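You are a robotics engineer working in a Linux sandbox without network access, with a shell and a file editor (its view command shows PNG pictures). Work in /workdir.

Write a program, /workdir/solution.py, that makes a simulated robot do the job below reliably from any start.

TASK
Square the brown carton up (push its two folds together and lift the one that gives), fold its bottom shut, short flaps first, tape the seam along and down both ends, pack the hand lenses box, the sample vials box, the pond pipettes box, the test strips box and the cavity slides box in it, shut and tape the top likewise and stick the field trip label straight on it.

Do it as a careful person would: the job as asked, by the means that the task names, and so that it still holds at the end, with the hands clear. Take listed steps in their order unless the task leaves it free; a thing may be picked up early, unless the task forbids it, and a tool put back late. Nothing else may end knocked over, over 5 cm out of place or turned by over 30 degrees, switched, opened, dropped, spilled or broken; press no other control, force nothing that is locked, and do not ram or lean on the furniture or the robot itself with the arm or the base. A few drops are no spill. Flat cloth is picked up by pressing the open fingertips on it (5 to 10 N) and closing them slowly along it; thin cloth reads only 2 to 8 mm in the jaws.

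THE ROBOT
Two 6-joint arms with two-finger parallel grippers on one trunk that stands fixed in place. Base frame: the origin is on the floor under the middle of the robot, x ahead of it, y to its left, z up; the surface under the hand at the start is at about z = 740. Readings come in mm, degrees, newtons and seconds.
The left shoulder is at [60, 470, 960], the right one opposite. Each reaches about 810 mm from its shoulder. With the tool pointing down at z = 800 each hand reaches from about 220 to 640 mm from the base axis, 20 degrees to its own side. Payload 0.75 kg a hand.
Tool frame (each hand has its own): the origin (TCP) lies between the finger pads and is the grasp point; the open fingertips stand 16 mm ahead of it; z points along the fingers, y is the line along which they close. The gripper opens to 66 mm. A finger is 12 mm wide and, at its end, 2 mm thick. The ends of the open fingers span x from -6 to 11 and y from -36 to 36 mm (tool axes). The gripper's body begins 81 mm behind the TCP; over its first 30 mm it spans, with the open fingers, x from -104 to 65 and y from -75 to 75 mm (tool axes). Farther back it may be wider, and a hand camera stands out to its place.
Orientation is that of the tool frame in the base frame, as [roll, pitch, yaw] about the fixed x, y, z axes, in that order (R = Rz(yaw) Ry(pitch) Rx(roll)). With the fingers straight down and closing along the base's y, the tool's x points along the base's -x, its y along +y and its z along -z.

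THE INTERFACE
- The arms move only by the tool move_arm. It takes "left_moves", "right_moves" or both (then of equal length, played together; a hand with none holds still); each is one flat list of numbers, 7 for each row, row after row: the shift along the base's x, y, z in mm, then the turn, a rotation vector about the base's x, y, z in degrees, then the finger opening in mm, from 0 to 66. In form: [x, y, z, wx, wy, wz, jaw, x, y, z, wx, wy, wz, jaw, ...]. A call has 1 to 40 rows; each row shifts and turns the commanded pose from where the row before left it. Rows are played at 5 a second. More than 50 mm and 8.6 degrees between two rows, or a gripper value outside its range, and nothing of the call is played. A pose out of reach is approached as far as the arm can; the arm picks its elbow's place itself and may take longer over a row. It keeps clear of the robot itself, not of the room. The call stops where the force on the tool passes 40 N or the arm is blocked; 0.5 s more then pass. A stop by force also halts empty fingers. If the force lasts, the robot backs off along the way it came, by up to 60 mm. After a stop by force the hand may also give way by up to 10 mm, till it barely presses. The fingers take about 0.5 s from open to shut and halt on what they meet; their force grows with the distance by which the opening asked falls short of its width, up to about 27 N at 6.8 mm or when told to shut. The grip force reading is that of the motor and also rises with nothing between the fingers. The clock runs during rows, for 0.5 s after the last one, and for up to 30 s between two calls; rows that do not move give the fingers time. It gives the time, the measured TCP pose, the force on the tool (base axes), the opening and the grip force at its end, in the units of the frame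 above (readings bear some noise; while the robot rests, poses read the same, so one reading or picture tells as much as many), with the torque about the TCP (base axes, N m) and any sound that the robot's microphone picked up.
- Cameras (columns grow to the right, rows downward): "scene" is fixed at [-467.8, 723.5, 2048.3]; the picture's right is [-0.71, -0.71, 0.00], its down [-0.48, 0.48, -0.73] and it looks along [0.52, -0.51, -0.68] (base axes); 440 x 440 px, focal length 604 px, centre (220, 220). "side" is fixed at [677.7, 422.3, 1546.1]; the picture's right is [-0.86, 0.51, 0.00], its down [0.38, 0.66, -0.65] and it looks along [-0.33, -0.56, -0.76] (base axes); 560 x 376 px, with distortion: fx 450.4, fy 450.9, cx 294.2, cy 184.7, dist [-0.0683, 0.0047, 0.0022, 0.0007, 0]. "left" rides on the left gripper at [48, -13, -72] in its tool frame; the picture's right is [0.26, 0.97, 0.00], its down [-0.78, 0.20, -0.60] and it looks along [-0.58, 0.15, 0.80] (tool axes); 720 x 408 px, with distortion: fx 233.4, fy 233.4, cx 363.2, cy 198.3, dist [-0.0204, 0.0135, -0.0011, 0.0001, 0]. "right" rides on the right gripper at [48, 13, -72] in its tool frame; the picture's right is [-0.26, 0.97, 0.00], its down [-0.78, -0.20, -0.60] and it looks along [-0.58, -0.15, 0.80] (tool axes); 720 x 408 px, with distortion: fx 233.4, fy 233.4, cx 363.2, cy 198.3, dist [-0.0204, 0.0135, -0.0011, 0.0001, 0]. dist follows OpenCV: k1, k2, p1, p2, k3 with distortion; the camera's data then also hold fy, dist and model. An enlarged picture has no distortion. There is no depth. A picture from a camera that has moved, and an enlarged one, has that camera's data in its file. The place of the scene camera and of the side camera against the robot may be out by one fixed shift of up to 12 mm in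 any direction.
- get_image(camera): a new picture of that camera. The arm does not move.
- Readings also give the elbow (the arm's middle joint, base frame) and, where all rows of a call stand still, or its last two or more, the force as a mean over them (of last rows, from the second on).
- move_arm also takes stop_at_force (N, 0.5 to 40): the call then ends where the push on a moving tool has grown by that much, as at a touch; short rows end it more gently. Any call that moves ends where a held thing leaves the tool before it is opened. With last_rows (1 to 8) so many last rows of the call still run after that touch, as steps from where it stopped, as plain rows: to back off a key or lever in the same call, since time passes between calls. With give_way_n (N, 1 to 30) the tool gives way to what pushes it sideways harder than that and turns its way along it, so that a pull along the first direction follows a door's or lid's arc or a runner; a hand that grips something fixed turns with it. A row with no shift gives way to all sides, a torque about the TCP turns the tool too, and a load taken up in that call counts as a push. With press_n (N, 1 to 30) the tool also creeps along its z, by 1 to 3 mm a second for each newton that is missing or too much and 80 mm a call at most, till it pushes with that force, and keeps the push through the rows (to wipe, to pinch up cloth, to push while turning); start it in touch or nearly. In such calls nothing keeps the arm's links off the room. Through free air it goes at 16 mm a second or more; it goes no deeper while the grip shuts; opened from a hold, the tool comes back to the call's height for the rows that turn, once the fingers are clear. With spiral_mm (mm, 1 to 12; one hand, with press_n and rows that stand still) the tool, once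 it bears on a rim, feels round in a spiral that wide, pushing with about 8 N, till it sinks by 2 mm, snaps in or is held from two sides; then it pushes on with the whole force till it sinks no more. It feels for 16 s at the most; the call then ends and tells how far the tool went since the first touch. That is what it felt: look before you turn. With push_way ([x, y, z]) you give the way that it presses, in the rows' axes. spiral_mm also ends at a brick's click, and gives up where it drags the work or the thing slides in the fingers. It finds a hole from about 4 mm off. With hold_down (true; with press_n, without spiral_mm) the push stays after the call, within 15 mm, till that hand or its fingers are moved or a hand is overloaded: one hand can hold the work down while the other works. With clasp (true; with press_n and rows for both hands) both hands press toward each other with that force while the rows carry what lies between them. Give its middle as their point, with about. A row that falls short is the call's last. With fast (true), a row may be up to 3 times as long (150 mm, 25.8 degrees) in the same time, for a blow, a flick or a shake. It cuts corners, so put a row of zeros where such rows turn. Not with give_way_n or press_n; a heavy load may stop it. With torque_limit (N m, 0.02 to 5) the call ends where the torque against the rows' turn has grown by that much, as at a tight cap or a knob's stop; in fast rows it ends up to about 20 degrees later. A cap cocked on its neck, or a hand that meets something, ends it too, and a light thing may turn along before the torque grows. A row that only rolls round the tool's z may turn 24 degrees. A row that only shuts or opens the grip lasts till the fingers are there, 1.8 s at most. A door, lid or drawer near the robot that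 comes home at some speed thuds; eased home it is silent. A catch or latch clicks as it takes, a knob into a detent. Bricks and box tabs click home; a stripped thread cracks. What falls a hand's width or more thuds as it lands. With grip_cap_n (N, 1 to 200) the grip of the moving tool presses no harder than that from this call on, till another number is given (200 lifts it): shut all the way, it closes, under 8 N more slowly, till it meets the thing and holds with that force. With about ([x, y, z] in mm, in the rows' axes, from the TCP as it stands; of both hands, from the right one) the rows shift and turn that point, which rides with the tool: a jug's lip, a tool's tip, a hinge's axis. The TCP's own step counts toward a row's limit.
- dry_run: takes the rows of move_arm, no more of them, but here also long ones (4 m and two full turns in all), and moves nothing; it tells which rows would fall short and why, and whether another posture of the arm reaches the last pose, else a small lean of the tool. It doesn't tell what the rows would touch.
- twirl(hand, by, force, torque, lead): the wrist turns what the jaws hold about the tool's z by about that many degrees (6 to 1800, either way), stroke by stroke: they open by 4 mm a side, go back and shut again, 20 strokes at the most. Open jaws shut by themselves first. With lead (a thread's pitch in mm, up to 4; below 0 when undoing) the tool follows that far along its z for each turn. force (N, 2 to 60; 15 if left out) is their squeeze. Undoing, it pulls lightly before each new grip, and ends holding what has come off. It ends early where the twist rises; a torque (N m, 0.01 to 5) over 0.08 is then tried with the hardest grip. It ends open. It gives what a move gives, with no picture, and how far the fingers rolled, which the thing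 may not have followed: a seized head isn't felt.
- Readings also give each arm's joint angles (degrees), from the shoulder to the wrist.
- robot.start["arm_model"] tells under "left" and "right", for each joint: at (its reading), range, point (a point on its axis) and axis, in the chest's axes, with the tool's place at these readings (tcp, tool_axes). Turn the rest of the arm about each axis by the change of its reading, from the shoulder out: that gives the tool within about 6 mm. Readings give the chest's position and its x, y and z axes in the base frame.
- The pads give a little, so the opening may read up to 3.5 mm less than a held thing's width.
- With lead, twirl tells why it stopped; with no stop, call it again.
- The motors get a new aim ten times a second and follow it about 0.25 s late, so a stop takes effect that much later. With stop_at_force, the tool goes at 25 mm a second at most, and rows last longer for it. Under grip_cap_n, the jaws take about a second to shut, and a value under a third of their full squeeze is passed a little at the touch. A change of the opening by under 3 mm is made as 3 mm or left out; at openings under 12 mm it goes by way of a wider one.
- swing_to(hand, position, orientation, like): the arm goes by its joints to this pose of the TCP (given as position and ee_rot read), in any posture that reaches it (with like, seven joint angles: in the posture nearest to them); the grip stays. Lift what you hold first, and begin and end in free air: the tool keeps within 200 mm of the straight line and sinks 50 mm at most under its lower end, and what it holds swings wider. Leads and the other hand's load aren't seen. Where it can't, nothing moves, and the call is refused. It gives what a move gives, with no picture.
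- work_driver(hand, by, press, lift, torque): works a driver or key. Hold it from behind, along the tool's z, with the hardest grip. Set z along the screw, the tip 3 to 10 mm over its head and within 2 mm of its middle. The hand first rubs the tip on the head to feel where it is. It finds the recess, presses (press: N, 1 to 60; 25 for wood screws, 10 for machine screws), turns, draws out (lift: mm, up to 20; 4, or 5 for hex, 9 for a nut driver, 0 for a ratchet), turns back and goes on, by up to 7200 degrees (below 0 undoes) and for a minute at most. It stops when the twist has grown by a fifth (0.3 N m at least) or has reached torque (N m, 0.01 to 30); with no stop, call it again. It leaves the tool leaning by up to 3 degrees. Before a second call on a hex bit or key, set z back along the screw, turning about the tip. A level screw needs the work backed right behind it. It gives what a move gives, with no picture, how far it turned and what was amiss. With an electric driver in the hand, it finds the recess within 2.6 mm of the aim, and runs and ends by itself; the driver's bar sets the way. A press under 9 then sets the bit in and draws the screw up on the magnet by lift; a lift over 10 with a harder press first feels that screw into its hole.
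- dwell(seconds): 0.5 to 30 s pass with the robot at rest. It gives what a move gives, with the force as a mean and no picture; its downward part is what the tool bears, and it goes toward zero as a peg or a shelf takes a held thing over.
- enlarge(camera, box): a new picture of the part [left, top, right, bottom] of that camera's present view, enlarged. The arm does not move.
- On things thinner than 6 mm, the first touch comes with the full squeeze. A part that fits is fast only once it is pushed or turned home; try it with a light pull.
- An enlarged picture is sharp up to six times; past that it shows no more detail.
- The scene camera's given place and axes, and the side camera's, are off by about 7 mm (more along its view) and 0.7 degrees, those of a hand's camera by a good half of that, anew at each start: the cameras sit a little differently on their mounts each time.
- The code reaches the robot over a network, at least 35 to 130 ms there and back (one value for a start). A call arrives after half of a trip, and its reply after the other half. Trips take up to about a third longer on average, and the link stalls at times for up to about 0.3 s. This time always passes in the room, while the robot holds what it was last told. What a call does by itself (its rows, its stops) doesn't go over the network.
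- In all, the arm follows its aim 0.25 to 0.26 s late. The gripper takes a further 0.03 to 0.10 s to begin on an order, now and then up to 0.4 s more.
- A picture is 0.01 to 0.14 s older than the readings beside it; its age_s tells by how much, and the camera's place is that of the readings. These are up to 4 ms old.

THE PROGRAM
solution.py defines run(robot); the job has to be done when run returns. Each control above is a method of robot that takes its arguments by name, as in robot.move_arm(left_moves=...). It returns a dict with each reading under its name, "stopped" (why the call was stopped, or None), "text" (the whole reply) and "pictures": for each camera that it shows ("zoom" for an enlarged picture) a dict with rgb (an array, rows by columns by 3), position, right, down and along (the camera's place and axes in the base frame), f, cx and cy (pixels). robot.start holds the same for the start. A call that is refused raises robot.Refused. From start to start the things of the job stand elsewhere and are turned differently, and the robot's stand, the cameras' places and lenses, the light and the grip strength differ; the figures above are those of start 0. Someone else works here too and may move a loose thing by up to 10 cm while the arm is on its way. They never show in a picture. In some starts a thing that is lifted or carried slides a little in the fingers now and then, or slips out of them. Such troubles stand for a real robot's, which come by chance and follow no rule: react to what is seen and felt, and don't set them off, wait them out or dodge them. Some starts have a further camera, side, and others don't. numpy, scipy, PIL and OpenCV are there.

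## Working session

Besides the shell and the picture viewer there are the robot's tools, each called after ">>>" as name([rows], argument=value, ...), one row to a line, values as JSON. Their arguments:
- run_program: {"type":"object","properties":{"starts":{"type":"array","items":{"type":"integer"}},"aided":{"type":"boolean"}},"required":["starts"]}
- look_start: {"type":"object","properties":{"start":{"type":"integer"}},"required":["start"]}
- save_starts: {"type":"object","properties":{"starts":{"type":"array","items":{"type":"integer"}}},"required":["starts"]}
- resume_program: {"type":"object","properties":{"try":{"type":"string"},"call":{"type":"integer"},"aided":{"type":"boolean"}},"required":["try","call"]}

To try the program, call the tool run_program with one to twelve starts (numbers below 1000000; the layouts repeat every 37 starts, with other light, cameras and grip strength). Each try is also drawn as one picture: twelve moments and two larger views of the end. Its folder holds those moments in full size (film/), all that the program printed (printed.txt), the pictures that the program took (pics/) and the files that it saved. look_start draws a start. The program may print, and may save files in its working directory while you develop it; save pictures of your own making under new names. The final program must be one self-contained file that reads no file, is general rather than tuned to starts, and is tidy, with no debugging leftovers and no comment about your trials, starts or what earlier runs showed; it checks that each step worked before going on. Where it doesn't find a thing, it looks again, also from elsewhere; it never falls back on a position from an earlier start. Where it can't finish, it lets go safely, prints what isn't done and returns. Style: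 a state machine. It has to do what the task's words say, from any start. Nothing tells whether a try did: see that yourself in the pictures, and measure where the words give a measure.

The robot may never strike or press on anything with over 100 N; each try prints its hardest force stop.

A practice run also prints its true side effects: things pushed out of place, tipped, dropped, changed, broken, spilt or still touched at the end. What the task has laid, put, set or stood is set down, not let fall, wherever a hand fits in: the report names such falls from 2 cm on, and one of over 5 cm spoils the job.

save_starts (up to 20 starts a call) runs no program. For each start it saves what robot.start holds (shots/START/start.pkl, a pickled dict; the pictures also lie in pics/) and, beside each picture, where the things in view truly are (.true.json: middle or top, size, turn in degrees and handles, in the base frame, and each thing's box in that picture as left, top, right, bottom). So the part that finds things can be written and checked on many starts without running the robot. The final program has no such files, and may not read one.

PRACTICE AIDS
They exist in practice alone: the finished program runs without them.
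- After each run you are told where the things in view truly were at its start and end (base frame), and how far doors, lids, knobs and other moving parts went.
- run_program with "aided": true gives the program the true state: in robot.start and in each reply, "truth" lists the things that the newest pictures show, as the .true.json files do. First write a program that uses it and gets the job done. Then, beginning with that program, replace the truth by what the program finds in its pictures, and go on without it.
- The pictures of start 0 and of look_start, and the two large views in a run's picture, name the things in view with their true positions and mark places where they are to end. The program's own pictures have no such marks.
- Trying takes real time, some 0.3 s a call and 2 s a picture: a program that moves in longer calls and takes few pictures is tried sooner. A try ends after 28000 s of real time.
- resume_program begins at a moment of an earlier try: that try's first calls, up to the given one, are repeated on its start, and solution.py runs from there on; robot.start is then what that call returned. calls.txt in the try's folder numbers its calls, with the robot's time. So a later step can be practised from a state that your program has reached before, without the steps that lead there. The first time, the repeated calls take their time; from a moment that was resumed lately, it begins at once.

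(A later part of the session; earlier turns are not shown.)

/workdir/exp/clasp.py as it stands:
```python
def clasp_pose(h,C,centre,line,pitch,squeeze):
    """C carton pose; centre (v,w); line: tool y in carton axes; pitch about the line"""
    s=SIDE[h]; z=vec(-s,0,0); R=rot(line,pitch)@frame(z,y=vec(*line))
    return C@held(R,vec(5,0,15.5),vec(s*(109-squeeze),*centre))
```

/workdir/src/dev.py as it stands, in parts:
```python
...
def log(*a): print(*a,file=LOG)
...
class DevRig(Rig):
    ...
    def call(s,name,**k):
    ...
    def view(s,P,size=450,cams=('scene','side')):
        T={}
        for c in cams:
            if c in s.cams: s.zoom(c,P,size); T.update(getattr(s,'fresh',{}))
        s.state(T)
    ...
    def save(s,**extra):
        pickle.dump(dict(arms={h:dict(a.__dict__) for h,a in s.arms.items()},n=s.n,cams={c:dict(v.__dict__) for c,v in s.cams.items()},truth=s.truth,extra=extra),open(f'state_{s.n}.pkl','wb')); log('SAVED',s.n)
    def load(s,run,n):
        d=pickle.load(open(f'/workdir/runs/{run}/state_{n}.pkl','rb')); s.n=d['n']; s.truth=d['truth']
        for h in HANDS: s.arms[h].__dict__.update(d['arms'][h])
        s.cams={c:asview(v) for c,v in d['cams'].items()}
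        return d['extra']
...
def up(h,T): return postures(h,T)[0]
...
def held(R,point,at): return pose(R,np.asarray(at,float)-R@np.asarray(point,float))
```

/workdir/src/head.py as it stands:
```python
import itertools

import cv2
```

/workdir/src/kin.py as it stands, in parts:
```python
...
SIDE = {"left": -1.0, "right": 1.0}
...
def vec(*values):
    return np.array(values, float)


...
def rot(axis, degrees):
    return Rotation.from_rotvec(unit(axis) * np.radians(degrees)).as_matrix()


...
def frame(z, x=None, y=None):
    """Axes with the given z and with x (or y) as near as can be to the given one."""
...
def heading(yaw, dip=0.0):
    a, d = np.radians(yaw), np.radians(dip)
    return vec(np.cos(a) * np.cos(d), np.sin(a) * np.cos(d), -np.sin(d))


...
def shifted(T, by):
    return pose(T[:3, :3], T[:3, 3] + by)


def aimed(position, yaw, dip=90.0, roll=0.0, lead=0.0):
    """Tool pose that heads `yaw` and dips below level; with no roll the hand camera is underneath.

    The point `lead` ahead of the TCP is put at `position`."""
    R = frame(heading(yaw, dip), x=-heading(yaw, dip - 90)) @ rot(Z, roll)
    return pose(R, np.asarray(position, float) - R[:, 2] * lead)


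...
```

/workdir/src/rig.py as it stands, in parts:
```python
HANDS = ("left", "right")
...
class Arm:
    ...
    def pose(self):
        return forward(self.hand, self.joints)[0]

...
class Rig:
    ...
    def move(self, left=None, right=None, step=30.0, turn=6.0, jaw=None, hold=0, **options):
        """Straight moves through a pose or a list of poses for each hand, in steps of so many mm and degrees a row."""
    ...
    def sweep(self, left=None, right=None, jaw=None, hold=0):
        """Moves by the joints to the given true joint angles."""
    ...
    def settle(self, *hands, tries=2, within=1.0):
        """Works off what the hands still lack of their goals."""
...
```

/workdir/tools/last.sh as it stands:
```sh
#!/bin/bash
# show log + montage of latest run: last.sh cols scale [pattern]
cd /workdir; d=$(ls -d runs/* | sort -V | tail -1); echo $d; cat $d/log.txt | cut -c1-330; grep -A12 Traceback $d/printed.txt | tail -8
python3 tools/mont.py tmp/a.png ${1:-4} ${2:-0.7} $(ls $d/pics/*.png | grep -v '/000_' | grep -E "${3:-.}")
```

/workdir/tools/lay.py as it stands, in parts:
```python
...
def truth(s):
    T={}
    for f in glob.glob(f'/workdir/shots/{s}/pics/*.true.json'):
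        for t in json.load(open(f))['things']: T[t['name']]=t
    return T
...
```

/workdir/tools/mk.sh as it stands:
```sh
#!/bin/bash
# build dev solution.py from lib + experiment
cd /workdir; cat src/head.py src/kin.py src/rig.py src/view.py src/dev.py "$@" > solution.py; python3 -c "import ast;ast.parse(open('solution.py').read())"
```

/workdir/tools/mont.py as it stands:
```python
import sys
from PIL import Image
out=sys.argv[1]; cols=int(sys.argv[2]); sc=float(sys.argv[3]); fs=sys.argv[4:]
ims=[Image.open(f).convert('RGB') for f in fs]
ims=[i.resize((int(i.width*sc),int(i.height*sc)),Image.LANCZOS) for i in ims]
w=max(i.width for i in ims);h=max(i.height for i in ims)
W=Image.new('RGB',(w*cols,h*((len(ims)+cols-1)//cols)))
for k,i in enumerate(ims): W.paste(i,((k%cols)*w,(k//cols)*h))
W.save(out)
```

View /workdir/tmp/a.png

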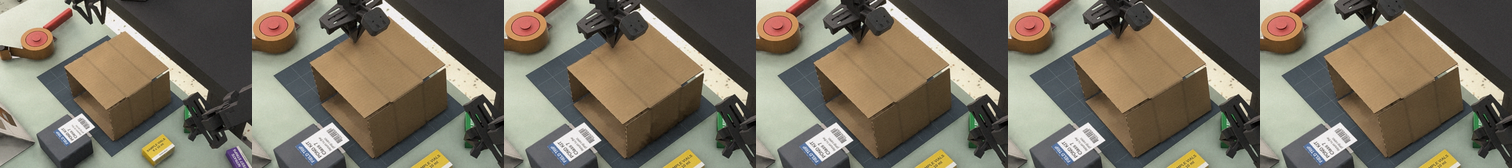

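```bash
cd /workdir && cat > exp/e23.py <<'EOF'
def run(robot):
    g=DevRig(robot); g.load('033_start8',69)
    C0=pose(rot(Z,-90),(397,-154,815)); P=C0[:3,3]
    def both(C,p,sq,dz=0,a=0,cw=15): 
        return {h:shifted(clasp_pose(h,C,(0,cw),(0,SIDE[h]*np.cos(np.radians(a)),SIDE[h]*np.sin(np.radians(a))),-p,sq),dz*Z) for h in HANDS}
    g.move(**both(C0,25,-25,50),jaw={'left':40,'right':40})
    g.move(**both(C0,0,-25,50,-90,40)); g.move(**both(C0,0,-14,0,-90,40),hold=1); g.settle(*HANDS); g.view(P,450,('side',))
    g.move(**both(C0,0,8,0,-90,40),step=4,hold=1); g.view(P,450,('side',))
    g.move(**both(C0,0,8,25,-90,40),step=6,hold=1); g.view(P,450,('side',)); g.save()
    g.call('dwell',seconds=4); g.view(P,450,('side',))
    for p in (12,25,0,-12,-25):
        g.move(**both(C0,p,8,25,-90,40),hold=6); g.view(P,450,('side',))
EOF
tools/mk.sh exp/clasp.py exp/e23.py
```

```text
(no output)
```

>>> resume_program(try="033_start8", call=69, aided=true)

```text
start 8: the program ran to its end; ended at 133 s after 22 calls; force stops 0; side effects: pond box right is still touched; pond box left is still touched; picture: runs/035_start8/film.png
truly, at the start (base frame, mm): brown carton middle [390.0, -133.0, 743.0], turned -90.0 degrees; hand lenses box middle [283.0, 62.0, 756.0], turned -134.0 degrees; brown carton inside top [350.0, -133.0, 815.0], turned -90.0 degrees; sample vials box middle [438.0, 75.0, 757.0], turned 179.0 degrees; pond pipettes box middle [421.0, 240.0, 754.0], turned -88.0 degrees; test strips box middle [286.0, 250.0, 753.0], turned -109.0 degrees; cavity slides box middle [590.0, 115.0, 751.0], turned 120.0 degrees; field trip label middle [598.0, -108.0, 815.0], turned -90.0 degrees; brown carton back wall middle [390.0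, -273.0, 752.0], turned to 178.0 degrees (shut 90.0, open 0.0); brown carton back top flap middle [471.0, -273.0, 752.0], turned to 0.0 degrees (shut 90.0, open 0.0); brown carton front top flap middle [471.0, -133.0, 743.0], turned to 0.0 degrees (shut 90.0, open 0.0); brown carton left wall middle [390.0, -98.0, 750.0], turned to 2.0 degrees (shut 90.0, open 0.0); brown carton back bottom flap middle [309.0, -273.0, 752.0], turned to 0.0 degrees (shut 90.0, open 0.0); brown carton left top flap middle [467.0, -98.0, 750.0], turned to 0.0 degrees (shut 90.0, open 0.0); brown carton front bottom flap middle [309.0, -133.0, 743.0], turned to 0.0 degrees (shut 90.0, open 0.0); brown carton left bottom flap middle [313.0, -98.0, 750.0], turned to 0.0 degrees (shut 90.0, open 0.0)
truly, at the end (base frame, mm): brown carton middle [408.0, -151.0, 767.0], turned -93.0 degrees; hand lenses box middle [283.0, 62.0, 756.0], turned -134.0 degrees; sample vials box middle [438.0, 75.0, 757.0], turned 179.0 degrees; pond pipettes box middle [421.0, 240.0, 754.0], turned -88.0 degrees; test strips box middle [286.0, 250.0, 753.0], turned -109.0 degrees; cavity slides box middle [590.0, 115.0, 751.0], turned 120.0 degrees; field trip label middle [598.0, -108.0, 815.0], turned -90.0 degrees; brown carton right wall middle [403.0, -258.0, 843.0], turned to 87.5 degrees (shut 90.0, open 0.0); brown carton left wall middle [414.0, -45.0, 835.0], turned to 87.5 degrees (shut 90.0, open 0.0); brown carton left bottom flap middle [337.0, -41.0, 836.0], turned to 0.0 degrees (shut 90.0, open 0.0); brown carton right bottom flap middle [326.0, -254.0, 844.0], turned to -0.0 degrees (shut 90.0, open 0.0); brown carton right top flap middle [480.0, -262.0, 842.0], turned to -0.0 degrees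 (shut 90.0, open 0.0); brown carton left top flap middle [491.0, -49.0, 834.0], turned to 0.0 degrees (shut 90.0, open 0.0); brown carton back wall middle [409.0, -152.0, 911.0], turned to 92.5 degrees (shut 90.0, open 0.0); brown carton back bottom flap middle [328.0, -147.0, 912.0], turned to 0.0 degrees (shut 90.0, open 0.0); brown carton back top flap middle [490.0, -156.0, 910.0], turned to 0.0 degrees (shut 90.0, open 0.0)
truly, parts that move: brown carton back wall turns from 90 (shut) to 0 (open) degrees: 178 at the start, 90.4 to 178 on the way, 92.5 at the end; brown carton back top flap turns from 90 (shut) to 0 (open) degrees: 0 at the start, 0 to 0 on the way, 0 at the end; brown carton front top flap turns from 90 (shut) to 0 (open) degrees: 0 at the start, 0 to 0 on the way, 0 at the end; brown carton left wall turns from 90 (shut) to 0 (open) degrees: 2 at the start, 2 to 89.6 on the way, 87.5 at the end; brown carton back bottom flap turns from 90 (shut) to 0 (open) degrees: 0 at the start, 0 to 0 on the way, 0 at the end; brown carton left top flap turns from 90 (shut) to 0 (open) degrees: 0 at the start, 0 to 0 on the way, 0 at the end; brown carton front bottom flap turns from 90 (shut) to 0 (open) degrees: 0 at the start, 0 to 0 on the way, 0 at the end; brown carton left bottom flap turns from 90 (shut) to 0 (open) degrees: 0 at the start, 0 to 0 on the way, 0 at the end
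```

```bash
cd /workdir && tools/last.sh 5 0.5
```

```text
runs/035_start8
70 t106 l p[397.8  -3.5 878.7] e[ 0.8  0.3 -3.3] F[ 7. -7. -5.] w39.8 r p[ 396.8 -304.2  878.2] e[-0.2 -0.1 -3.8] F[-1.  1. -6.] w40.0 
71 t109 l p[392.4  -3.6 901.8] e[ 0.4  0.9 -3.2] F[ 2. -1.  3.] w39.8 r p[ 391.4 -302.9  901.9] e[-0.6  0.6 -3.1] F[ 2. -0.  2.] w40.0 
72 t110 l p[390.3 -14.9 852.8] e[-1.7  0.6 -2.2] F[-5.  5.  6.] w39.8 r p[ 393.9 -292.3  852.1] e[ 1.9  0.2 -2.9] F[-5. -0.  5.] w40.0 
73 t111 l p[390.4 -16.8 854.7] e[-1.6 -1.3 -0.3] F[-6.  4.  5.] w39.8 r p[ 393.6 -292.2  852. ] e[ 1.6  0.3 -3. ] F[ 4. -1. -2.] w40.0 
74 t112 l p[392.7 -15.1 855.2] e[0.7 0.4 0.2] F[-5.  4.  5.] w39.8 r p[ 391.1 -291.9  852.4] e[-0.9  0.6 -2.6] F[ 3. -0. -4.] w40.0 
   TRUTH {'brown carton': ([397.0, -143.0, 743.0], -90.0, 0)} Bb=0 Bt=0 Bw=98 Lb=0 Lt=0 Lw=82 Rb=-0 Rt=-0 Rw=82
76 t114 l p[400.1 -29.2 852.4] e[ 8.1  8.3 -2.6] F[-6. 13.  7.] w39.5 r p[ 395.5 -278.8  851.7] e[ 3.5 -8.3 -3.3] F[ 4. -6. -5.] w40.3 
   TRUTH {'brown carton': ([404.0, -153.0, 743.0], -92.0, 0)} Bb=0 Bt=0 Bw=90 Lb=0 Lt=0 Lw=90 Rb=-0 Rt=-0 Rw=90
78 t116 l p[400.  -28.8 871.2] e[ 8.   8.7 -8.8] F[ 7. -1. -9.] w39.8 r p[ 396.6 -278.3  878.6] e[ 4.6 -7.8 -1.4] F[ 6. -6. -8.] w40.0 
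   TRUTH {'brown carton': ([405.0, -151.0, 766.0], -91.0, 2)} Bb=0 Bt=0 Bw=93 Lb=0 Lt=0 Lw=87 Rb=-0 Rt=-0 Rw=87
SAVED 79
   TRUTH {'brown carton': ([404.0, -151.0, 766.0], -91.0, 2)} Bb=0 Bt=0 Bw=93 Lb=0 Lt=0 Lw=87 Rb=-0 Rt=-0 Rw=87
82 t123 l p[404.2 -27.3 874.7] e[ 8.9  9.5 -5.3] F[-7. 10.  5.] w39.8 r p[ 399.  -279.5  877.1] e[ 3.7 -8.3 -2.9] F[-5. -5.  4.] w39.8 
   TRUTH {'brown carton': ([405.0, -152.0, 767.0], -92.0, 1)} Bb=0 Bt=0 Bw=91 Lb=0 Lt=0 Lw=89 Rb=-0 Rt=-0 Rw=89
84 t125 l p[409.1 -26.7 874.8] e[10.  10.1 -5.2] F[-8. 10.  3.] w39.8 r p[ 402.7 -280.8  876.8] e[ 3.6 -9.7 -3.2] F[-6. -5.  3.] w40.0 
   TRUTH {'brown carton': ([406.0, -153.0, 767.0], -92.0, 1)} Bb=0 Bt=0 Bw=91 Lb=0 Lt=0 Lw=89 Rb=-0 Rt=-0 Rw=89
86 t128 l p[401.9 -28.2 872.5] e[ 9.9  9.3 -7.5] F[ 5.  0. -8.] w39.8 r p[ 396.3 -277.9  877.8] e[ 4.3 -7.4 -2.2] F[ 3. -4. -8.] w39.8 
   TRUTH {'brown carton': ([405.0, -151.0, 766.0], -92.0, 1)} Bb=0 Bt=0 Bw=92 Lb=0 Lt=0 Lw=88 Rb=-0 Rt=-0 Rw=88
88 t130 l p[400.8 -27.6 872.9] e[11.9 11.3 -7.1] F[ 7. -1. -9.] w39.8 r p[ 393.7 -276.8  878.2] e[ 4.9 -7.6 -1.8] F[ 3. -5. -8.] w40.0 
   TRUTH {'brown carton': ([407.0, -151.0, 767.0], -92.0, 2)} Bb=0 Bt=0 Bw=92 Lb=0 Lt=0 Lw=88 Rb=-0 Rt=-0 Rw=88
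90 t133 l p[400.2 -28.7 872.1] e[14.3 12.4 -7.9] F[ 5. -0. -8.] w39.8 r p[ 391.4 -275.8  879.9] e[ 5.4 -8.9 -0.1] F[ 3. -6. -9.] w40.0 
   TRUTH {'brown carton': ([408.0, -151.0, 767.0], -93.0, 2)} Bb=0 Bt=0 Bw=92 Lb=0 Lt=0 Lw=88 Rb=-0 Rt=-0 Rw=88
```

View /workdir/tmp/a.png

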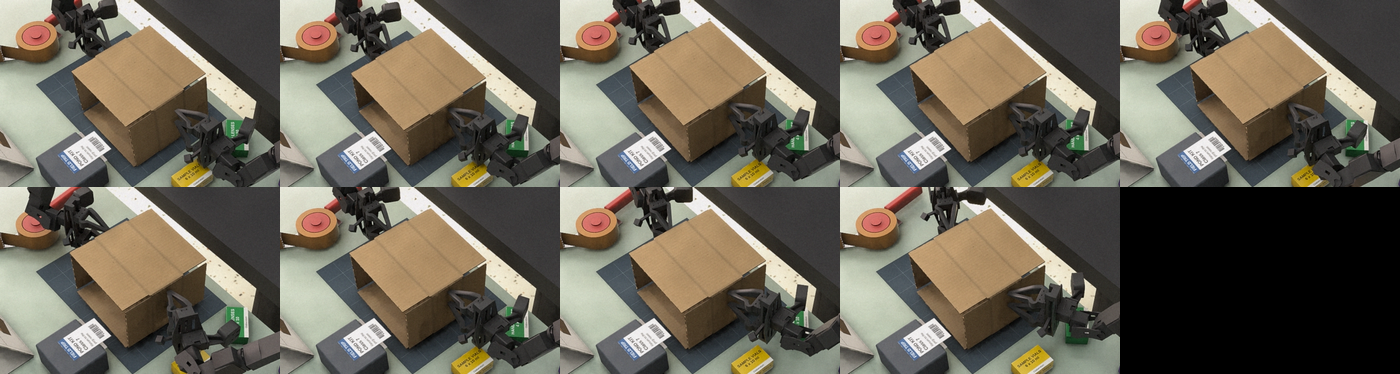

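```bash
cd /workdir
cat > exp/e24.py <<'EOF'
def run(robot):
    g=DevRig(robot); g.load('035_start8',79)
    def both(C,p,sq,dz=0,cw=40): 
        return {h:shifted(clasp_pose(h,C,(0,cw),(0,0,-SIDE[h]),p,sq),dz*Z) for h in HANDS}
    def C(a,z,x=397,y=-154): return pose(rot(Y,a)@rot(Z,-90),(x,y,z))
    def path(L,sq=8): return {h:[both(c,p,sq)[h] for c,p in L] for h in HANDS}
    P=vec(340,-130,880)
    g.move(**path([(C(0,865,380),0),(C(30,900,350,-140),0),(C(60,900,330,-130),0),(C(90,885,325,-120),5)]),step=15,hold=1); g.view(P,560,('side',))
    g.move(**path([(C(90,858,325,-120),10)]),step=6,hold=1); g.view(P,560,('side',))
    g.move(**both(C(90,858,325,-120),10,-10),step=6); g.move(**both(C(90,858,325,-120),10,-50,20),hold=1); g.view(P,560)
    for k,t in g.truth.items():
        if 'now' in t or 'carton' in k: log(k,{a:b for a,b in t.items() if a in('centre','yaw','tilt','now','pivot')})
    g.save()
EOF
tools/mk.sh exp/clasp.py exp/e24.py
```

```text
(no output)
```

>>> resume_program(try="035_start8", call=79, aided=true)

```text
start 8: the program crashed; ended at 116 s after 0 calls; force stops 0; side effects: pond box right is still touched; pond box left is still touched; picture: runs/036_start8/film.png
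truly, at the start (base frame, mm): brown carton middle [390.0, -133.0, 743.0], turned -90.0 degrees; hand lenses box middle [283.0, 62.0, 756.0], turned -134.0 degrees; brown carton inside top [350.0, -133.0, 815.0], turned -90.0 degrees; sample vials box middle [438.0, 75.0, 757.0], turned 179.0 degrees; pond pipettes box middle [421.0, 240.0, 754.0], turned -88.0 degrees; test strips box middle [286.0, 250.0, 753.0], turned -109.0 degrees; cavity slides box middle [590.0, 115.0, 751.0], turned 120.0 degrees; field trip label middle [598.0, -108.0, 815.0], turned -90.0 degrees; brown carton back wall middle [390.0, -273.0, 752.0], turned to 178.0 degrees (shut 90.0, open 0.0); brown carton back top flap middle [471.0, -273.0, 752.0], turned to 0.0 degrees (shut 90.0, open 0.0); brown carton front top flap middle [471.0, -133.0, 743.0], turned to 0.0 degrees (shut 90.0, open 0.0); brown carton left wall middle [390.0, -98.0, 750.0], turned to 2.0 degrees (shut 90.0, open 0.0); brown carton back bottom flap middle [309.0, -273.0, 752.0], turned to 0.0 degrees (shut 90.0, open 0.0); brown carton left top flap middle [467.0, -98.0, 750.0], turned to 0.0 degrees (shut 90.0, open 0.0); brown carton front bottom flap middle [309.0, -133.0, 743.0], turned to 0.0 degrees (shut 90.0, open 0.0); brown carton left bottom flap middle [313.0, -98.0, 750.0], turned to 0.0 degrees (shut 90.0, open 0.0)
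truly, at the end (base frame, mm): brown carton middle [405.0, -151.0, 766.0], turned -91.0 degrees; hand lenses box middle [283.0, 62.0, 756.0], turned -134.0 degrees; sample vials box middle [438.0, 75.0, 757.0], turned 179.0 degrees; pond pipettes box middle [421.0, 240.0, 754.0], turned -88.0 degrees; test strips box middle [286.0, 250.0, 753.0], turned -109.0 degrees; cavity slides box middle [590.0, 115.0, 751.0], turned 120.0 degrees; field trip label middle [598.0, -108.0, 815.0], turned -90.0 degrees; brown carton right wall middle [402.0, -259.0, 842.0], turned to 87.1 degrees (shut 90.0, open 0.0); brown carton left wall middle [407.0, -45.0, 834.0], turned to 87.1 degrees (shut 90.0, open 0.0); brown carton right bottom flap middle [325.0, -257.0, 842.0], turned to -0.0 degrees (shut 90.0, open 0.0); brown carton left bottom flap middle [329.0, -44.0, 834.0], turned to 0.0 degrees (shut 90.0, open 0.0); brown carton right top flap middle [480.0, -261.0, 842.0], turned to -0.0 degrees (shut 90.0, open 0.0); brown carton left top flap middle [484.0, -47.0, 834.0], turned to 0.0 degrees (shut 90.0, open 0.0); brown carton back wall middle [404.0, -153.0, 910.0], turned to 92.9 degrees (shut 90.0, open 0.0); brown carton back bottom flap middle [323.0, -151.0, 910.0], turned to 0.0 degrees (shut 90.0, open 0.0); brown carton back top flap middle [486.0, -155.0, 910.0], turned to 0.0 degrees (shut 90.0, open 0.0)
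truly, parts that move: brown carton back wall turns from 90 (shut) to 0 (open) degrees: 178 at the start, 90.4 to 178 on the way, 92.9 at the end; brown carton back top flap turns from 90 (shut) to 0 (open) degrees: 0 at the start, 0 to 0 on the way, 0 at the end; brown carton front top flap turns from 90 (shut) to 0 (open) degrees: 0 at the start, 0 to 0 on the way, 0 at the end; brown carton left wall turns from 90 (shut) to 0 (open) degrees: 2 at the start, 2 to 89.6 on the way, 87.1 at the end; brown carton back bottom flap turns from 90 (shut) to 0 (open) degrees: 0 at the start, 0 to 0 on the way, 0 at the end; brown carton left top flap turns from 90 (shut) to 0 (open) degrees: 0 at the start, 0 to 0 on the way, 0 at the end; brown carton front bottom flap turns from 90 (shut) to 0 (open) degrees: 0 at the start, 0 to 0 on the way, 0 at the end; brown carton left bottom flap turns from 90 (shut) to 0 (open) degrees: 0 at the start, 0 to 0 on the way, 0 at the end
Traceback (most recent call last):
  File "solution.py", line 516, in run
    g.move(**path([(C(0,865,380),0),(C(30,900,350,-140),0),(C(60,900,330,-130),0),(C(90,885,325,-120),5)]),step=15,hold=1); g.view(P,560,('side',))
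    ~~~~~~^^^^^^^^^^^^^^^^^^^^^^^^^^^^^^^^^^^^^^^^^^^^^^^^^^^^^^^^^^^^^^^^^^^^^^^^^^^^^^^^^^^^^^^^^^^^^^^^^^^^^^^^^^^^^^^^
  File "solution.py", line 273, in move
    raise Trouble(f"the {hand} arm cannot reach {to[hand][:3, 3].round()}")
<run_path>.Trouble: the left arm cannot reach [362. -14. 924.]
```

```bash
cd /workdir && tools/last.sh 5 0.5
```

```text
runs/036_start8
  File "solution.py", line 516, in run
    g.move(**path([(C(0,865,380),0),(C(30,900,350,-140),0),(C(60,900,330,-130),0),(C(90,885,325,-120),5)]),step=15,hold=1); g.view(P,560,('side',))
    ~~~~~~^^^^^^^^^^^^^^^^^^^^^^^^^^^^^^^^^^^^^^^^^^^^^^^^^^^^^^^^^^^^^^^^^^^^^^^^^^^^^^^^^^^^^^^^^^^^^^^^^^^^^^^^^^^^^^^^
  File "solution.py", line 273, in move
    raise Trouble(f"the {hand} arm cannot reach {to[hand][:3, 3].round()}")
<run_path>.Trouble: the left arm cannot reach [362. -14. 924.]
```

View /workdir/tmp/a.png

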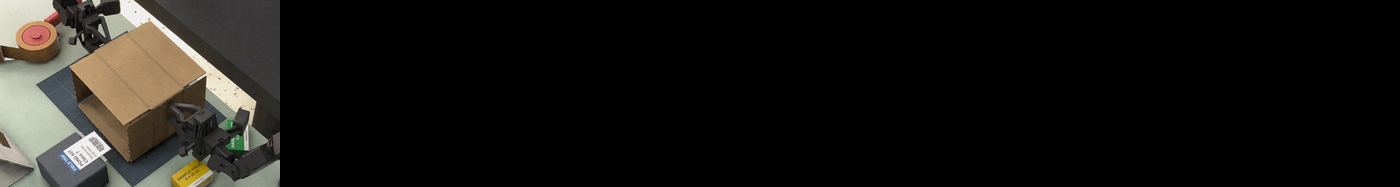

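```bash
cd /workdir && cat > exp/e24.py <<'EOF'
def run(robot):
    g=DevRig(robot); g.load('033_start8',69)
    def both(C,p,sq,dz=0,cw=40,a=90): 
        return {h:shifted(clasp_pose(h,C,(0,cw),(0,SIDE[h]*np.cos(np.radians(a)),SIDE[h]*np.sin(np.radians(a))),p,sq),dz*Z) for h in HANDS}
    def C(a,z,x=397,y=-154): return pose(rot(Y,a)@rot(Z,-90),(x,y,z))
    def path(L,sq=8): return {h:[both(c,p,sq)[h] for c,p in L] for h in HANDS}
    P=vec(340,-130,880); C0=C(0,815); g.quiet=True
    g.move(**both(C0,-25,-25,70,15,0),jaw={'left':40,'right':40})
    g.move(**both(C0,0,-25,60)); g.move(**both(C0,0,-14,0),hold=1)
    g.move(**both(C0,0,8,0),step=4,hold=1); g.quiet=False
    g.move(**path([(C(0,865,380),0),(C(30,900,350,-140),0),(C(60,900,330,-130),0),(C(90,885,325,-120),0)]),step=15,hold=1); g.view(P,560,('side',))
    g.move(**path([(C(90,858,325,-120),0)]),step=6,hold=1); g.view(P,560,('side',))
    g.move(**both(C(90,858,325,-120),0,-10),step=6); g.move(**both(C(90,858,325,-120),0,-50,30),hold=1); g.view(P,560)
    for k,t in g.truth.items():
        if 'now' in t or 'carton' in k: log(k,{a:b for a,b in t.items() if a in('centre','yaw','tilt','now','pivot')})
    g.save()
EOF
tools/mk.sh exp/clasp.py exp/e24.py
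```

```text
(no output)
```

>>> resume_program(try="033_start8", call=69, aided=true)

```text
start 8: the program ran to its end; ended at 122 s after 12 calls; force stops 0; side effects: none; picture: runs/037_start8/film.png
truly, at the start (base frame, mm): brown carton middle [390.0, -133.0, 743.0], turned -90.0 degrees; hand lenses box middle [283.0, 62.0, 756.0], turned -134.0 degrees; brown carton inside top [350.0, -133.0, 815.0], turned -90.0 degrees; sample vials box middle [438.0, 75.0, 757.0], turned 179.0 degrees; pond pipettes box middle [421.0, 240.0, 754.0], turned -88.0 degrees; test strips box middle [286.0, 250.0, 753.0], turned -109.0 degrees; cavity slides box middle [590.0, 115.0, 751.0], turned 120.0 degrees; field trip label middle [598.0, -108.0, 815.0], turned -90.0 degrees; brown carton back wall middle [390.0, -273.0, 752.0], turned to 178.0 degrees (shut 90.0, open 0.0); brown carton back top flap middle [471.0, -273.0, 752.0], turned to 0.0 degrees (shut 90.0, open 0.0); brown carton front top flap middle [471.0, -133.0, 743.0], turned to 0.0 degrees (shut 90.0, open 0.0); brown carton left wall middle [390.0, -98.0, 750.0], turned to 2.0 degrees (shut 90.0, open 0.0); brown carton back bottom flap middle [309.0, -273.0, 752.0], turned to 0.0 degrees (shut 90.0, open 0.0); brown carton left top flap middle [467.0, -98.0, 750.0], turned to 0.0 degrees (shut 90.0, open 0.0); brown carton front bottom flap middle [309.0, -133.0, 743.0], turned to 0.0 degrees (shut 90.0, open 0.0); brown carton left bottom flap middle [313.0, -98.0, 750.0], turned to 0.0 degrees (shut 90.0, open 0.0)
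truly, at the end (base frame, mm): brown carton middle [267.0, -116.0, 858.0], turned -91.0 degrees; hand lenses box middle [283.0, 62.0, 756.0], turned -134.0 degrees; brown carton inside top [339.0, -117.0, 898.0], turned -91.0 degrees; sample vials box middle [438.0, 75.0, 757.0], turned 179.0 degrees; pond pipettes box middle [421.0, 240.0, 754.0], turned -88.0 degrees; test strips box middle [286.0, 250.0, 753.0], turned -109.0 degrees; cavity slides box middle [590.0, 115.0, 751.0], turned 120.0 degrees; field trip label middle [598.0, -108.0, 815.0], turned -90.0 degrees; brown carton left wall middle [341.0, -12.0, 858.0], turned to 88.5 degrees (shut 90.0, open 0.0); brown carton right wall middle [337.0, -226.0, 858.0], turned to 88.5 degrees (shut 90.0, open 0.0); brown carton right bottom flap middle [337.0, -226.0, 935.0], turned to -0.0 degrees (shut 90.0, open 0.0); brown carton left bottom flap middle [341.0, -12.0, 935.0], turned to 0.0 degrees (shut 90.0, open 0.0); brown carton left top flap middle [341.0, -12.0, 781.0], turned to 0.0 degrees (shut 90.0, open 0.0); brown carton right top flap middle [337.0, -226.0, 781.0], turned to -0.0 degrees (shut 90.0, open 0.0); brown carton back wall middle [411.0, -122.0, 858.0], turned to 91.5 degrees (shut 90.0, open 0.0); brown carton back bottom flap middle [411.0, -122.0, 939.0], turned to 0.0 degrees (shut 90.0, open 0.0)
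truly, parts that move: brown carton back wall turns from 90 (shut) to 0 (open) degrees: 178 at the start, 90.5 to 178 on the way, 91.5 at the end; brown carton back top flap turns from 90 (shut) to 0 (open) degrees: 0 at the start, 0 to 0 on the way, 0 at the end; brown carton front top flap turns from 90 (shut) to 0 (open) degrees: 0 at the start, 0 to 0 on the way, 0 at the end; brown carton left wall turns from 90 (shut) to 0 (open) degrees: 2 at the start, 2 to 89.5 on the way, 88.5 at the end; brown carton back bottom flap turns from 90 (shut) to 0 (open) degrees: 0 at the start, 0 to 0 on the way, 0 at the end; brown carton left top flap turns from 90 (shut) to 0 (open) degrees: 0 at the start, 0 to 0 on the way, 0 at the end; brown carton front bottom flap turns from 90 (shut) to 0 (open) degrees: 0 at the start, 0 to 0 on the way, 0 at the end; brown carton left bottom flap turns from 90 (shut) to 0 (open) degrees: 0 at the start, 0 to 0 on the way, 0 at the end
```

```bash
cd /workdir && tools/last.sh 5 0.5
```

```text
runs/037_start8
74 t118 l p[373.7   4.7 874. ] e[ 8.7  8.2 -6. ] F[-0.  5.  3.] w39.8 r p[ 370.2 -245.6  877.4] e[ 5.2 -9.1 -2.6] F[-6. -7.  4.] w40.0 
   TRUTH {'brown carton': ([263.0, -116.0, 881.0], -91.0, 90)} Bt=0 Bw=91 Lb=0 Lt=0 Lw=89 Rb=-0 Rt=-0 Rw=89
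76 t120 l p[376.2   4.7 855.7] e[11.2  8.2  2.7] F[-6. 11. 15.] w39.8 r p[ 371.7 -245.7  856.7] e[ 6.7 -9.2  3.7] F[-8. -8. 23.] w40.0 
   TRUTH {'brown carton': ([264.0, -116.0, 858.0], -92.0, 88)} Bt=0 Bw=90 Lb=0 Lt=0 Lw=90 Rb=-0 Rt=-0 Rw=90
78 t121 l p[363.2  11.7 856.2] e[-1.8 -2.8  3.2] F[ 5. -8. -2.] w39.8 r p[ 361.6 -246.5  857.9] e[-3.4  8.   4.9] F[ 3.  7. 15.] w40.0 
79 t122 l p[363.8  55.9 878.7] e[-1.2  1.4 -4.3] F[ 6. -5. -7.] w39.8 r p[ 364.3 -294.5  881.4] e[-0.7 -0.  -1.6] F[ 5. -0. -8.] w40.0 
   TRUTH {'brown carton': ([267.0, -116.0, 858.0], -91.0, 90)} Bb=0 Bw=92 Lb=0 Lt=0 Lw=88 Rb=-0 Rt=-0 Rw=88
brown carton {'centre': [267.0, -116.0, 858.0], 'yaw': -91.0, 'tilt': 90}
back wall {'centre': [411.0, -122.0, 858.0], 'pivot': [407.0, -227.0, 858.0], 'now': 91.5}
back top flap {'centre': [410.0, -122.0, 777.0], 'pivot': [411.0, -122.0, 812.0], 'now': 0.0}
front top flap {'centre': [475.0, -134.0, 743.0], 'pivot': [440.0, -134.0, 743.0], 'now': 0.0}
left wall {'centre': [341.0, -12.0, 858.0], 'pivot': [411.0, -17.0, 858.0], 'now': 88.5}
back bottom flap {'centre': [411.0, -122.0, 939.0], 'pivot': [411.0, -122.0, 904.0], 'now': 0.0}
left top flap {'centre': [341.0, -12.0, 781.0], 'pivot': [341.0, -12.0, 816.0], 'now': 0.0}
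front bottom flap {'centre': [315.0, -142.0, 743.0], 'pivot': [351.0, -143.0, 743.0], 'now': 0.1}
left bottom flap {'centre': [341.0, -12.0, 935.0], 'pivot': [341.0, -12.0, 900.0], 'now': 0.0}
right wall {'centre': [337.0, -226.0, 858.0], 'pivot': [267.0, -221.0, 858.0], 'now': 88.5}
right top flap {'centre': [337.0, -226.0, 781.0], 'pivot': [337.0, -226.0, 816.0], 'now': -0.0}
right bottom flap {'centre': [337.0, -226.0, 935.0], 'pivot': [337.0, -226.0, 900.0], 'now': -0.0}
carton leaflet {'centre': [789.0, -398.0, 873.0], 'yaw': -90.0, 'tilt': 0}
SAVED 81
```

View /workdir/tmp/a.png

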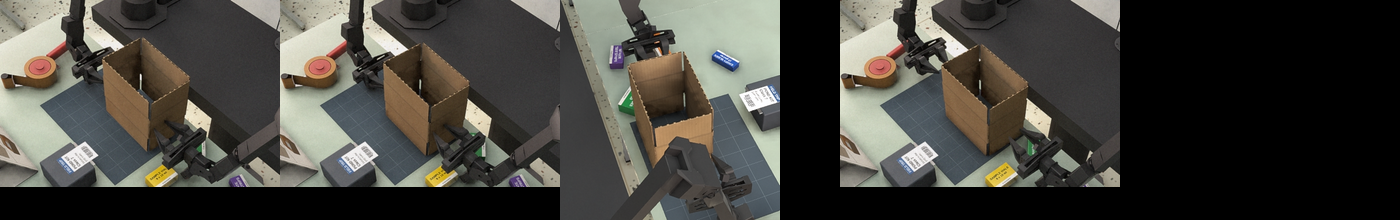

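```bash
cd /workdir
cat > exp/e25.py <<'EOF'
def run(robot):
    g=DevRig(robot); g.load('037_start8',81)
    B=pose(rot(Z,-91),(339,-119,0)); P=vec(339,-119,900)
    def at(h,a,r=38,off=0,dip=None):
        s=SIDE[h]; f=np.radians(a); dip=dip or np.interp(a,[0,90,135],[25,52,60])
        p=vec(s*(105-r*np.sin(f)+(4+off)*np.cos(f)),0,900+r*np.cos(f)+(4+off)*np.sin(f))
        return B@held(aimed((0,0,0),0 if s<0 else 180,dip)[:3,:3],(5,0,15.5),p)
    def both(A,**k): return {h:[at(h,a,**k) for a in A] for h in HANDS}
    g.sweep(**{h:up(h,at(h,0,45,45)) for h in HANDS},jaw={'left':30,'right':30})
    g.move(**both([0],off=8),hold=1); g.settle(*HANDS); g.view(P,450,('side',)); g.save()
    last=0
    for top in (45,90,115,135):
        g.move(**both(np.linspace(last,top,7)[1:]),step=8,hold=1); g.view(P,450,('side',))
        g.move(**both(np.linspace(top,top-60,4)[1:]),step=15,hold=1); g.view(P,450,('side',)); last=top-60
    g.move(**both([30],r=70,off=60),hold=1); g.view(P,450); g.save()
EOF
tools/mk.sh exp/e25.py
```

```text
(no output)
```

>>> resume_program(try="037_start8", call=81, aided=true)

```text
start 8: the program ran to its end; ended at 151 s after 24 calls; force stops 0; side effects: none; picture: runs/038_start8/film.png
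truly, at the start (base frame, mm): brown carton middle [390.0, -133.0, 743.0], turned -90.0 degrees; hand lenses box middle [283.0, 62.0, 756.0], turned -134.0 degrees; brown carton inside top [350.0, -133.0, 815.0], turned -90.0 degrees; sample vials box middle [438.0, 75.0, 757.0], turned 179.0 degrees; pond pipettes box middle [421.0, 240.0, 754.0], turned -88.0 degrees; test strips box middle [286.0, 250.0, 753.0], turned -109.0 degrees; cavity slides box middle [590.0, 115.0, 751.0], turned 120.0 degrees; field trip label middle [598.0, -108.0, 815.0], turned -90.0 degrees; brown carton back wall middle [390.0, -273.0, 752.0], turned to 178.0 degrees (shut 90.0, open 0.0); brown carton back top flap middle [471.0, -273.0, 752.0], turned to 0.0 degrees (shut 90.0, open 0.0); brown carton front top flap middle [471.0, -133.0, 743.0], turned to 0.0 degrees (shut 90.0, open 0.0); brown carton left wall middle [390.0, -98.0, 750.0], turned to 2.0 degrees (shut 90.0, open 0.0); brown carton back bottom flap middle [309.0, -273.0, 752.0], turned to 0.0 degrees (shut 90.0, open 0.0); brown carton left top flap middle [467.0, -98.0, 750.0], turned to 0.0 degrees (shut 90.0, open 0.0); brown carton front bottom flap middle [309.0, -133.0, 743.0], turned to 0.0 degrees (shut 90.0, open 0.0); brown carton left bottom flap middle [313.0, -98.0, 750.0], turned to 0.0 degrees (shut 90.0, open 0.0)
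truly, at the end (base frame, mm): brown carton middle [266.0, -120.0, 858.0], turned -87.0 degrees; hand lenses box middle [283.0, 62.0, 756.0], turned -134.0 degrees; brown carton inside top [337.0, -116.0, 898.0], turned -87.0 degrees; sample vials box middle [438.0, 75.0, 757.0], turned 179.0 degrees; pond pipettes box middle [421.0, 240.0, 754.0], turned -88.0 degrees; test strips box middle [286.0, 250.0, 753.0], turned -109.0 degrees; cavity slides box middle [590.0, 115.0, 751.0], turned 120.0 degrees; field trip label middle [598.0, -108.0, 815.0], turned -90.0 degrees; brown carton right bottom flap middle [342.0, -195.0, 916.0], turned to 62.0 degrees (shut 90.0, open 0.0); brown carton left bottom flap middle [333.0, -45.0, 915.0], turned to 64.5 degrees (shut 90.0, open 0.0); brown carton right wall middle [343.0, -226.0, 858.0], turned to 87.4 degrees (shut 90.0, open 0.0); brown carton left wall middle [333.0, -13.0, 858.0], turned to 87.4 degrees (shut 90.0, open 0.0); brown carton front bottom flap middle [266.0, -120.0, 939.0], turned to 1.1 degrees (shut 90.0, open 0.0); brown carton back bottom flap middle [410.0, -119.0, 939.0], turned to -1.5 degrees (shut 90.0, open 0.0); brown carton back wall middle [409.0, -119.0, 858.0], turned to 92.6 degrees (shut 90.0, open 0.0); brown carton left top flap middle [333.0, -13.0, 781.0], turned to 0.0 degrees (shut 90.0, open 0.0)
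truly, parts that move: brown carton back wall turns from 90 (shut) to 0 (open) degrees: 178 at the start, 90.5 to 178 on the way, 92.6 at the end; brown carton back top flap turns from 90 (shut) to 0 (open) degrees: 0 at the start, 0 to 0 on the way, 0 at the end; brown carton front top flap turns from 90 (shut) to 0 (open) degrees: 0 at the start, 0 to 0 on the way, 0 at the end; brown carton left wall turns from 90 (shut) to 0 (open) degrees: 2 at the start, 2 to 89.5 on the way, 87.4 at the end; brown carton back bottom flap turns from 90 (shut) to 0 (open) degrees: 0 at the start, -4.8 to 0 on the way, -1.5 at the end; brown carton left top flap turns from 90 (shut) to 0 (open) degrees: 0 at the start, 0 to 0 on the way, 0 at the end; brown carton front bottom flap turns from 90 (shut) to 0 (open) degrees: 0 at the start, -3.3 to 5.1 on the way, 1.1 at the end; brown carton left bottom flap turns from 90 (shut) to 0 (open) degrees: 0 at the start, 0 to 115.3 on the way, 64.5 at the end
```

```bash
cd /workdir && tools/last.sh 6 0.45
```

```text
runs/038_start8
82 t129 l p[340.9  47.8 952. ] e[-1.   0.8 -4. ] F[ 2. -1. -5.] w29.7 r p[ 336.4 -286.1  955.1] e[ 0.3 -1.2 -0.9] F[ 7. -1. -4.] w30.0 
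83 t130 l p[339.9   9.8 944. ] e[-1.4 -0.1 -5.1] F[-4.  6.  2.] w29.7 r p[ 336.1 -248.3  944.3] e[-0.6 -0.4 -4.8] F[-5. -2.  1.] w30.0 
84 t131 l p[341.3   9.3 944.3] e[ 0.1 -0.6 -4.8] F[-1.  2.  0.] w29.7 r p[ 337.5 -247.6  944.9] e[ 0.8  0.3 -4.1] F[-2. -1. -4.] w30.0 
85 t131 l p[342.6   8.3 946.1] e[ 1.4 -1.6 -3. ] F[ 5. -4. -4.] w29.7 r p[ 337.8 -248.   949.3] e[ 1.1 -0.1  0.2] F[ 5. -0. -5.] w30.0 
   TRUTH {'brown carton': ([267.0, -116.0, 858.0], -91.0, 90)} Bb=0 Fb=0 Lb=0 Lt=0 Lw=88 Rb=-0 Rt=-0 Rw=88
SAVED 86
87 t134 l p[353.4 -19.2 940.5] e[12.8  9.8 -2.8] F[-4. 12.  3.] w29.7 r p[ 343.1 -215.6  944.5] e[ 5.7 -6.6  1.3] F[-2. -6. -2.] w30.0 
   TRUTH {'brown carton': ([268.0, -116.0, 858.0], -89.0, 90)} Bb=0 Bw=93 Fb=0 Lb=35 Lt=0 Lw=87 Rb=37 Rw=87
89 t135 l p[340.9  12.8 943.7] e[-0.4  1.2 -3.1] F[ 7. -7. -3.] w29.7 r p[ 337.1 -251.1  943.6] e[ 0.3 -1.5 -3.2] F[0. 1. 4.] w30.0 
   TRUTH {'brown carton': ([262.0, -117.0, 858.0], -87.0, 90)} Bb=0 Fb=0 Lb=14 Lt=0 Lw=84 Rb=15 Rt=-0 Rw=84
91 t138 l p[361.1 -36.5 928.9] e[20.8  9.9  9.6] F[-4. 15. 11.] w29.7 r p[ 352.  -200.9  928.7] e[14.2 -9.3  9.4] F[ -6. -13.  18.] w30.2 
   TRUTH {'brown carton': ([276.0, -117.0, 858.0], -87.0, 90)} Bb=-5 Bw=94 Fb=-3 Lb=70 Lw=86 Rb=74 Rt=-0 Rw=86
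93 t140 l p[340.9 -19.3 944.1] e[ 0.2  0.2 -3.7] F[ 8. -8. -3.] w29.7 r p[ 338.2 -218.1  947.1] e[ 0.9  0.4 -0.6] F[ 6.  3. -2.] w30.0 
   TRUTH {'brown carton': ([259.0, -120.0, 858.0], -86.0, 90)} Bb=-2 Bw=94 Fb=-1 Lb=34 Lt=0 Lw=86 Rb=37 Rw=86
95 t143 l p[336.4 -50.  907.9] e[-3.9 -4.2  4.6] F[-4.  5.  5.] w29.7 r p[ 342.3 -191.7  909.4] e[4.6 0.6 6.2] F[-5. -6. 14.] w30.0 
   TRUTH {'brown carton': ([263.0, -121.0, 858.0], -87.0, 90)} Bb=-1 Bw=93 Fb=1 Lb=108 Lt=0 Lw=87 Rb=108 Rw=87
97 t145 l p[341.3 -33.7 935.9] e[ 0.8  0.8 -3.2] F[  7. -10.  -3.] w29.7 r p[ 338.7 -203.5  937.5] e[ 1.2 -0.1 -1.6] F[ 8.  4. -3.] w30.0 
   TRUTH {'brown carton': ([263.0, -121.0, 858.0], -87.0, 90)} Bb=-1 Bw=93 Fb=1 Lb=57 Lt=0 Lw=87 Rb=62 Rw=87
99 t148 l p[340.7 -46.5 904.8] e[ 0.3 -6.3 12.9] F[-4.  6. 10.] w29.7 r p[ 347.4 -196.6  906.5] e[ 9.8  1.1 14.7] F[ -3. -10.  27.] w30.0 
   TRUTH {'brown carton': ([266.0, -120.0, 858.0], -87.0, 90)} Bb=-1 Bw=93 Fb=5 Lb=115 Lw=87 Rb=116 Rt=-0 Rw=87
101 t149 l p[339.6 -43.1 925.6] e[-0.7 -0.3 -2.9] F[  8. -11.  -3.] w29.7 r p[ 337.  -194.5  928.6] e[-0.7  0.6  0. ] F[ 6.  4. -1.] w30.0 
   TRUTH {'brown carton': ([266.0, -120.0, 858.0], -87.0, 90)} Bb=-2 Bw=93 Fb=1 Lb=81 Lt=0 Lw=87 Rb=79 Rw=87
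103 t151 l p[ 343.2   16.8 1003.1] e[ 1.9  0.4 -2.4] F[ 7. -8. -2.] w29.7 r p[ 335.9 -255.2 1004.6] e[-0.7 -0.8 -0.8] F[ 6.  2. -2.] w30.0 
   TRUTH {'brown carton': ([266.0, -120.0, 858.0], -87.0, 90)} Bb=-2 Bw=93 Fb=1 Lb=64 Lt=0 Lw=87 Rb=62 Rw=87
SAVED 105
```

View /workdir/tmp/a.png

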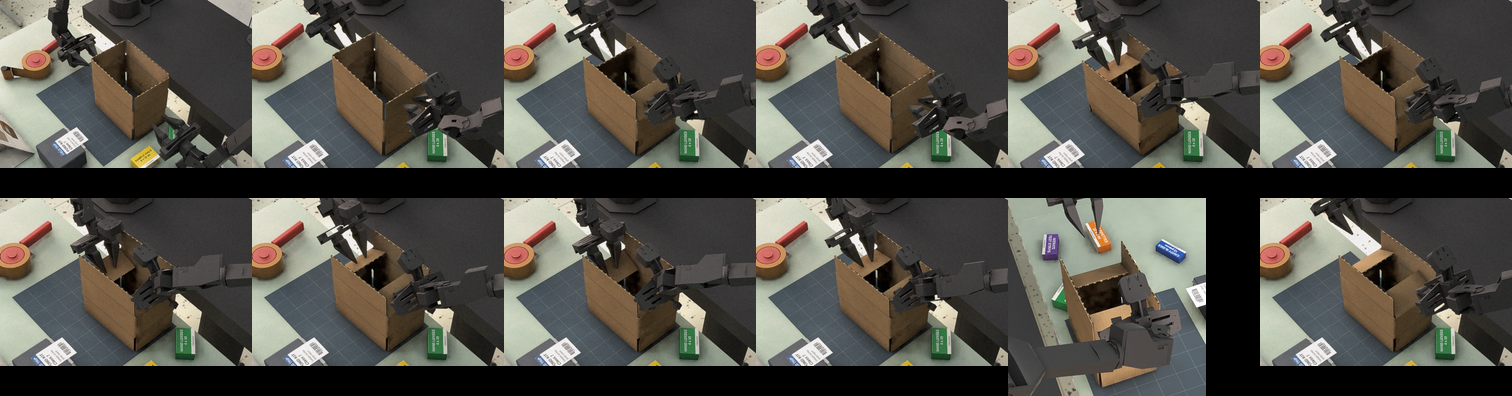

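```bash
cd /workdir
cat > exp/e26.py <<'EOF'
def run(robot):
    g=DevRig(robot); g.load('038_start8',105)
    B=pose(rot(Z,-87),(338,-120,0)); P=vec(339,-119,900)
    def at(h,a,r=58,off=0,up_=0):
        s=SIDE[h]; f=np.radians(a); k=-s   # left hand takes the far flap (+v)
        p=vec(0,k*(72-r*np.sin(f)+(2+off)*np.cos(f)),904+r*np.cos(f)+(2+off)*np.sin(f)+up_)
        R=frame(heading(0 if s<0 else 180,45),x=vec(0,-k,0))
        return B@held(R,(10,0,15.5),p)
    def both(A,**k): return {h:[at(h,a,**k) for a in A] for h in HANDS}
    log([up(h,at(h,a)) for h in HANDS for a in (0,90)])
    g.sweep(**{h:up(h,at(h,0,58,30,60)) for h in HANDS},jaw={'left':0,'right':0})
    g.move(**both([0],off=12),hold=1); g.view(P,450,('side',)); g.save()
    last=0
    for top in (15,30,50,70,90):
        g.move(**both(np.linspace(last,top,4)[1:]),step=6,hold=1); g.view(P,450,('side',)); last=top
    g.view(P,450,('scene',)); g.save()
EOF
tools/mk.sh exp/e26.py
```

```text
(no output)
```

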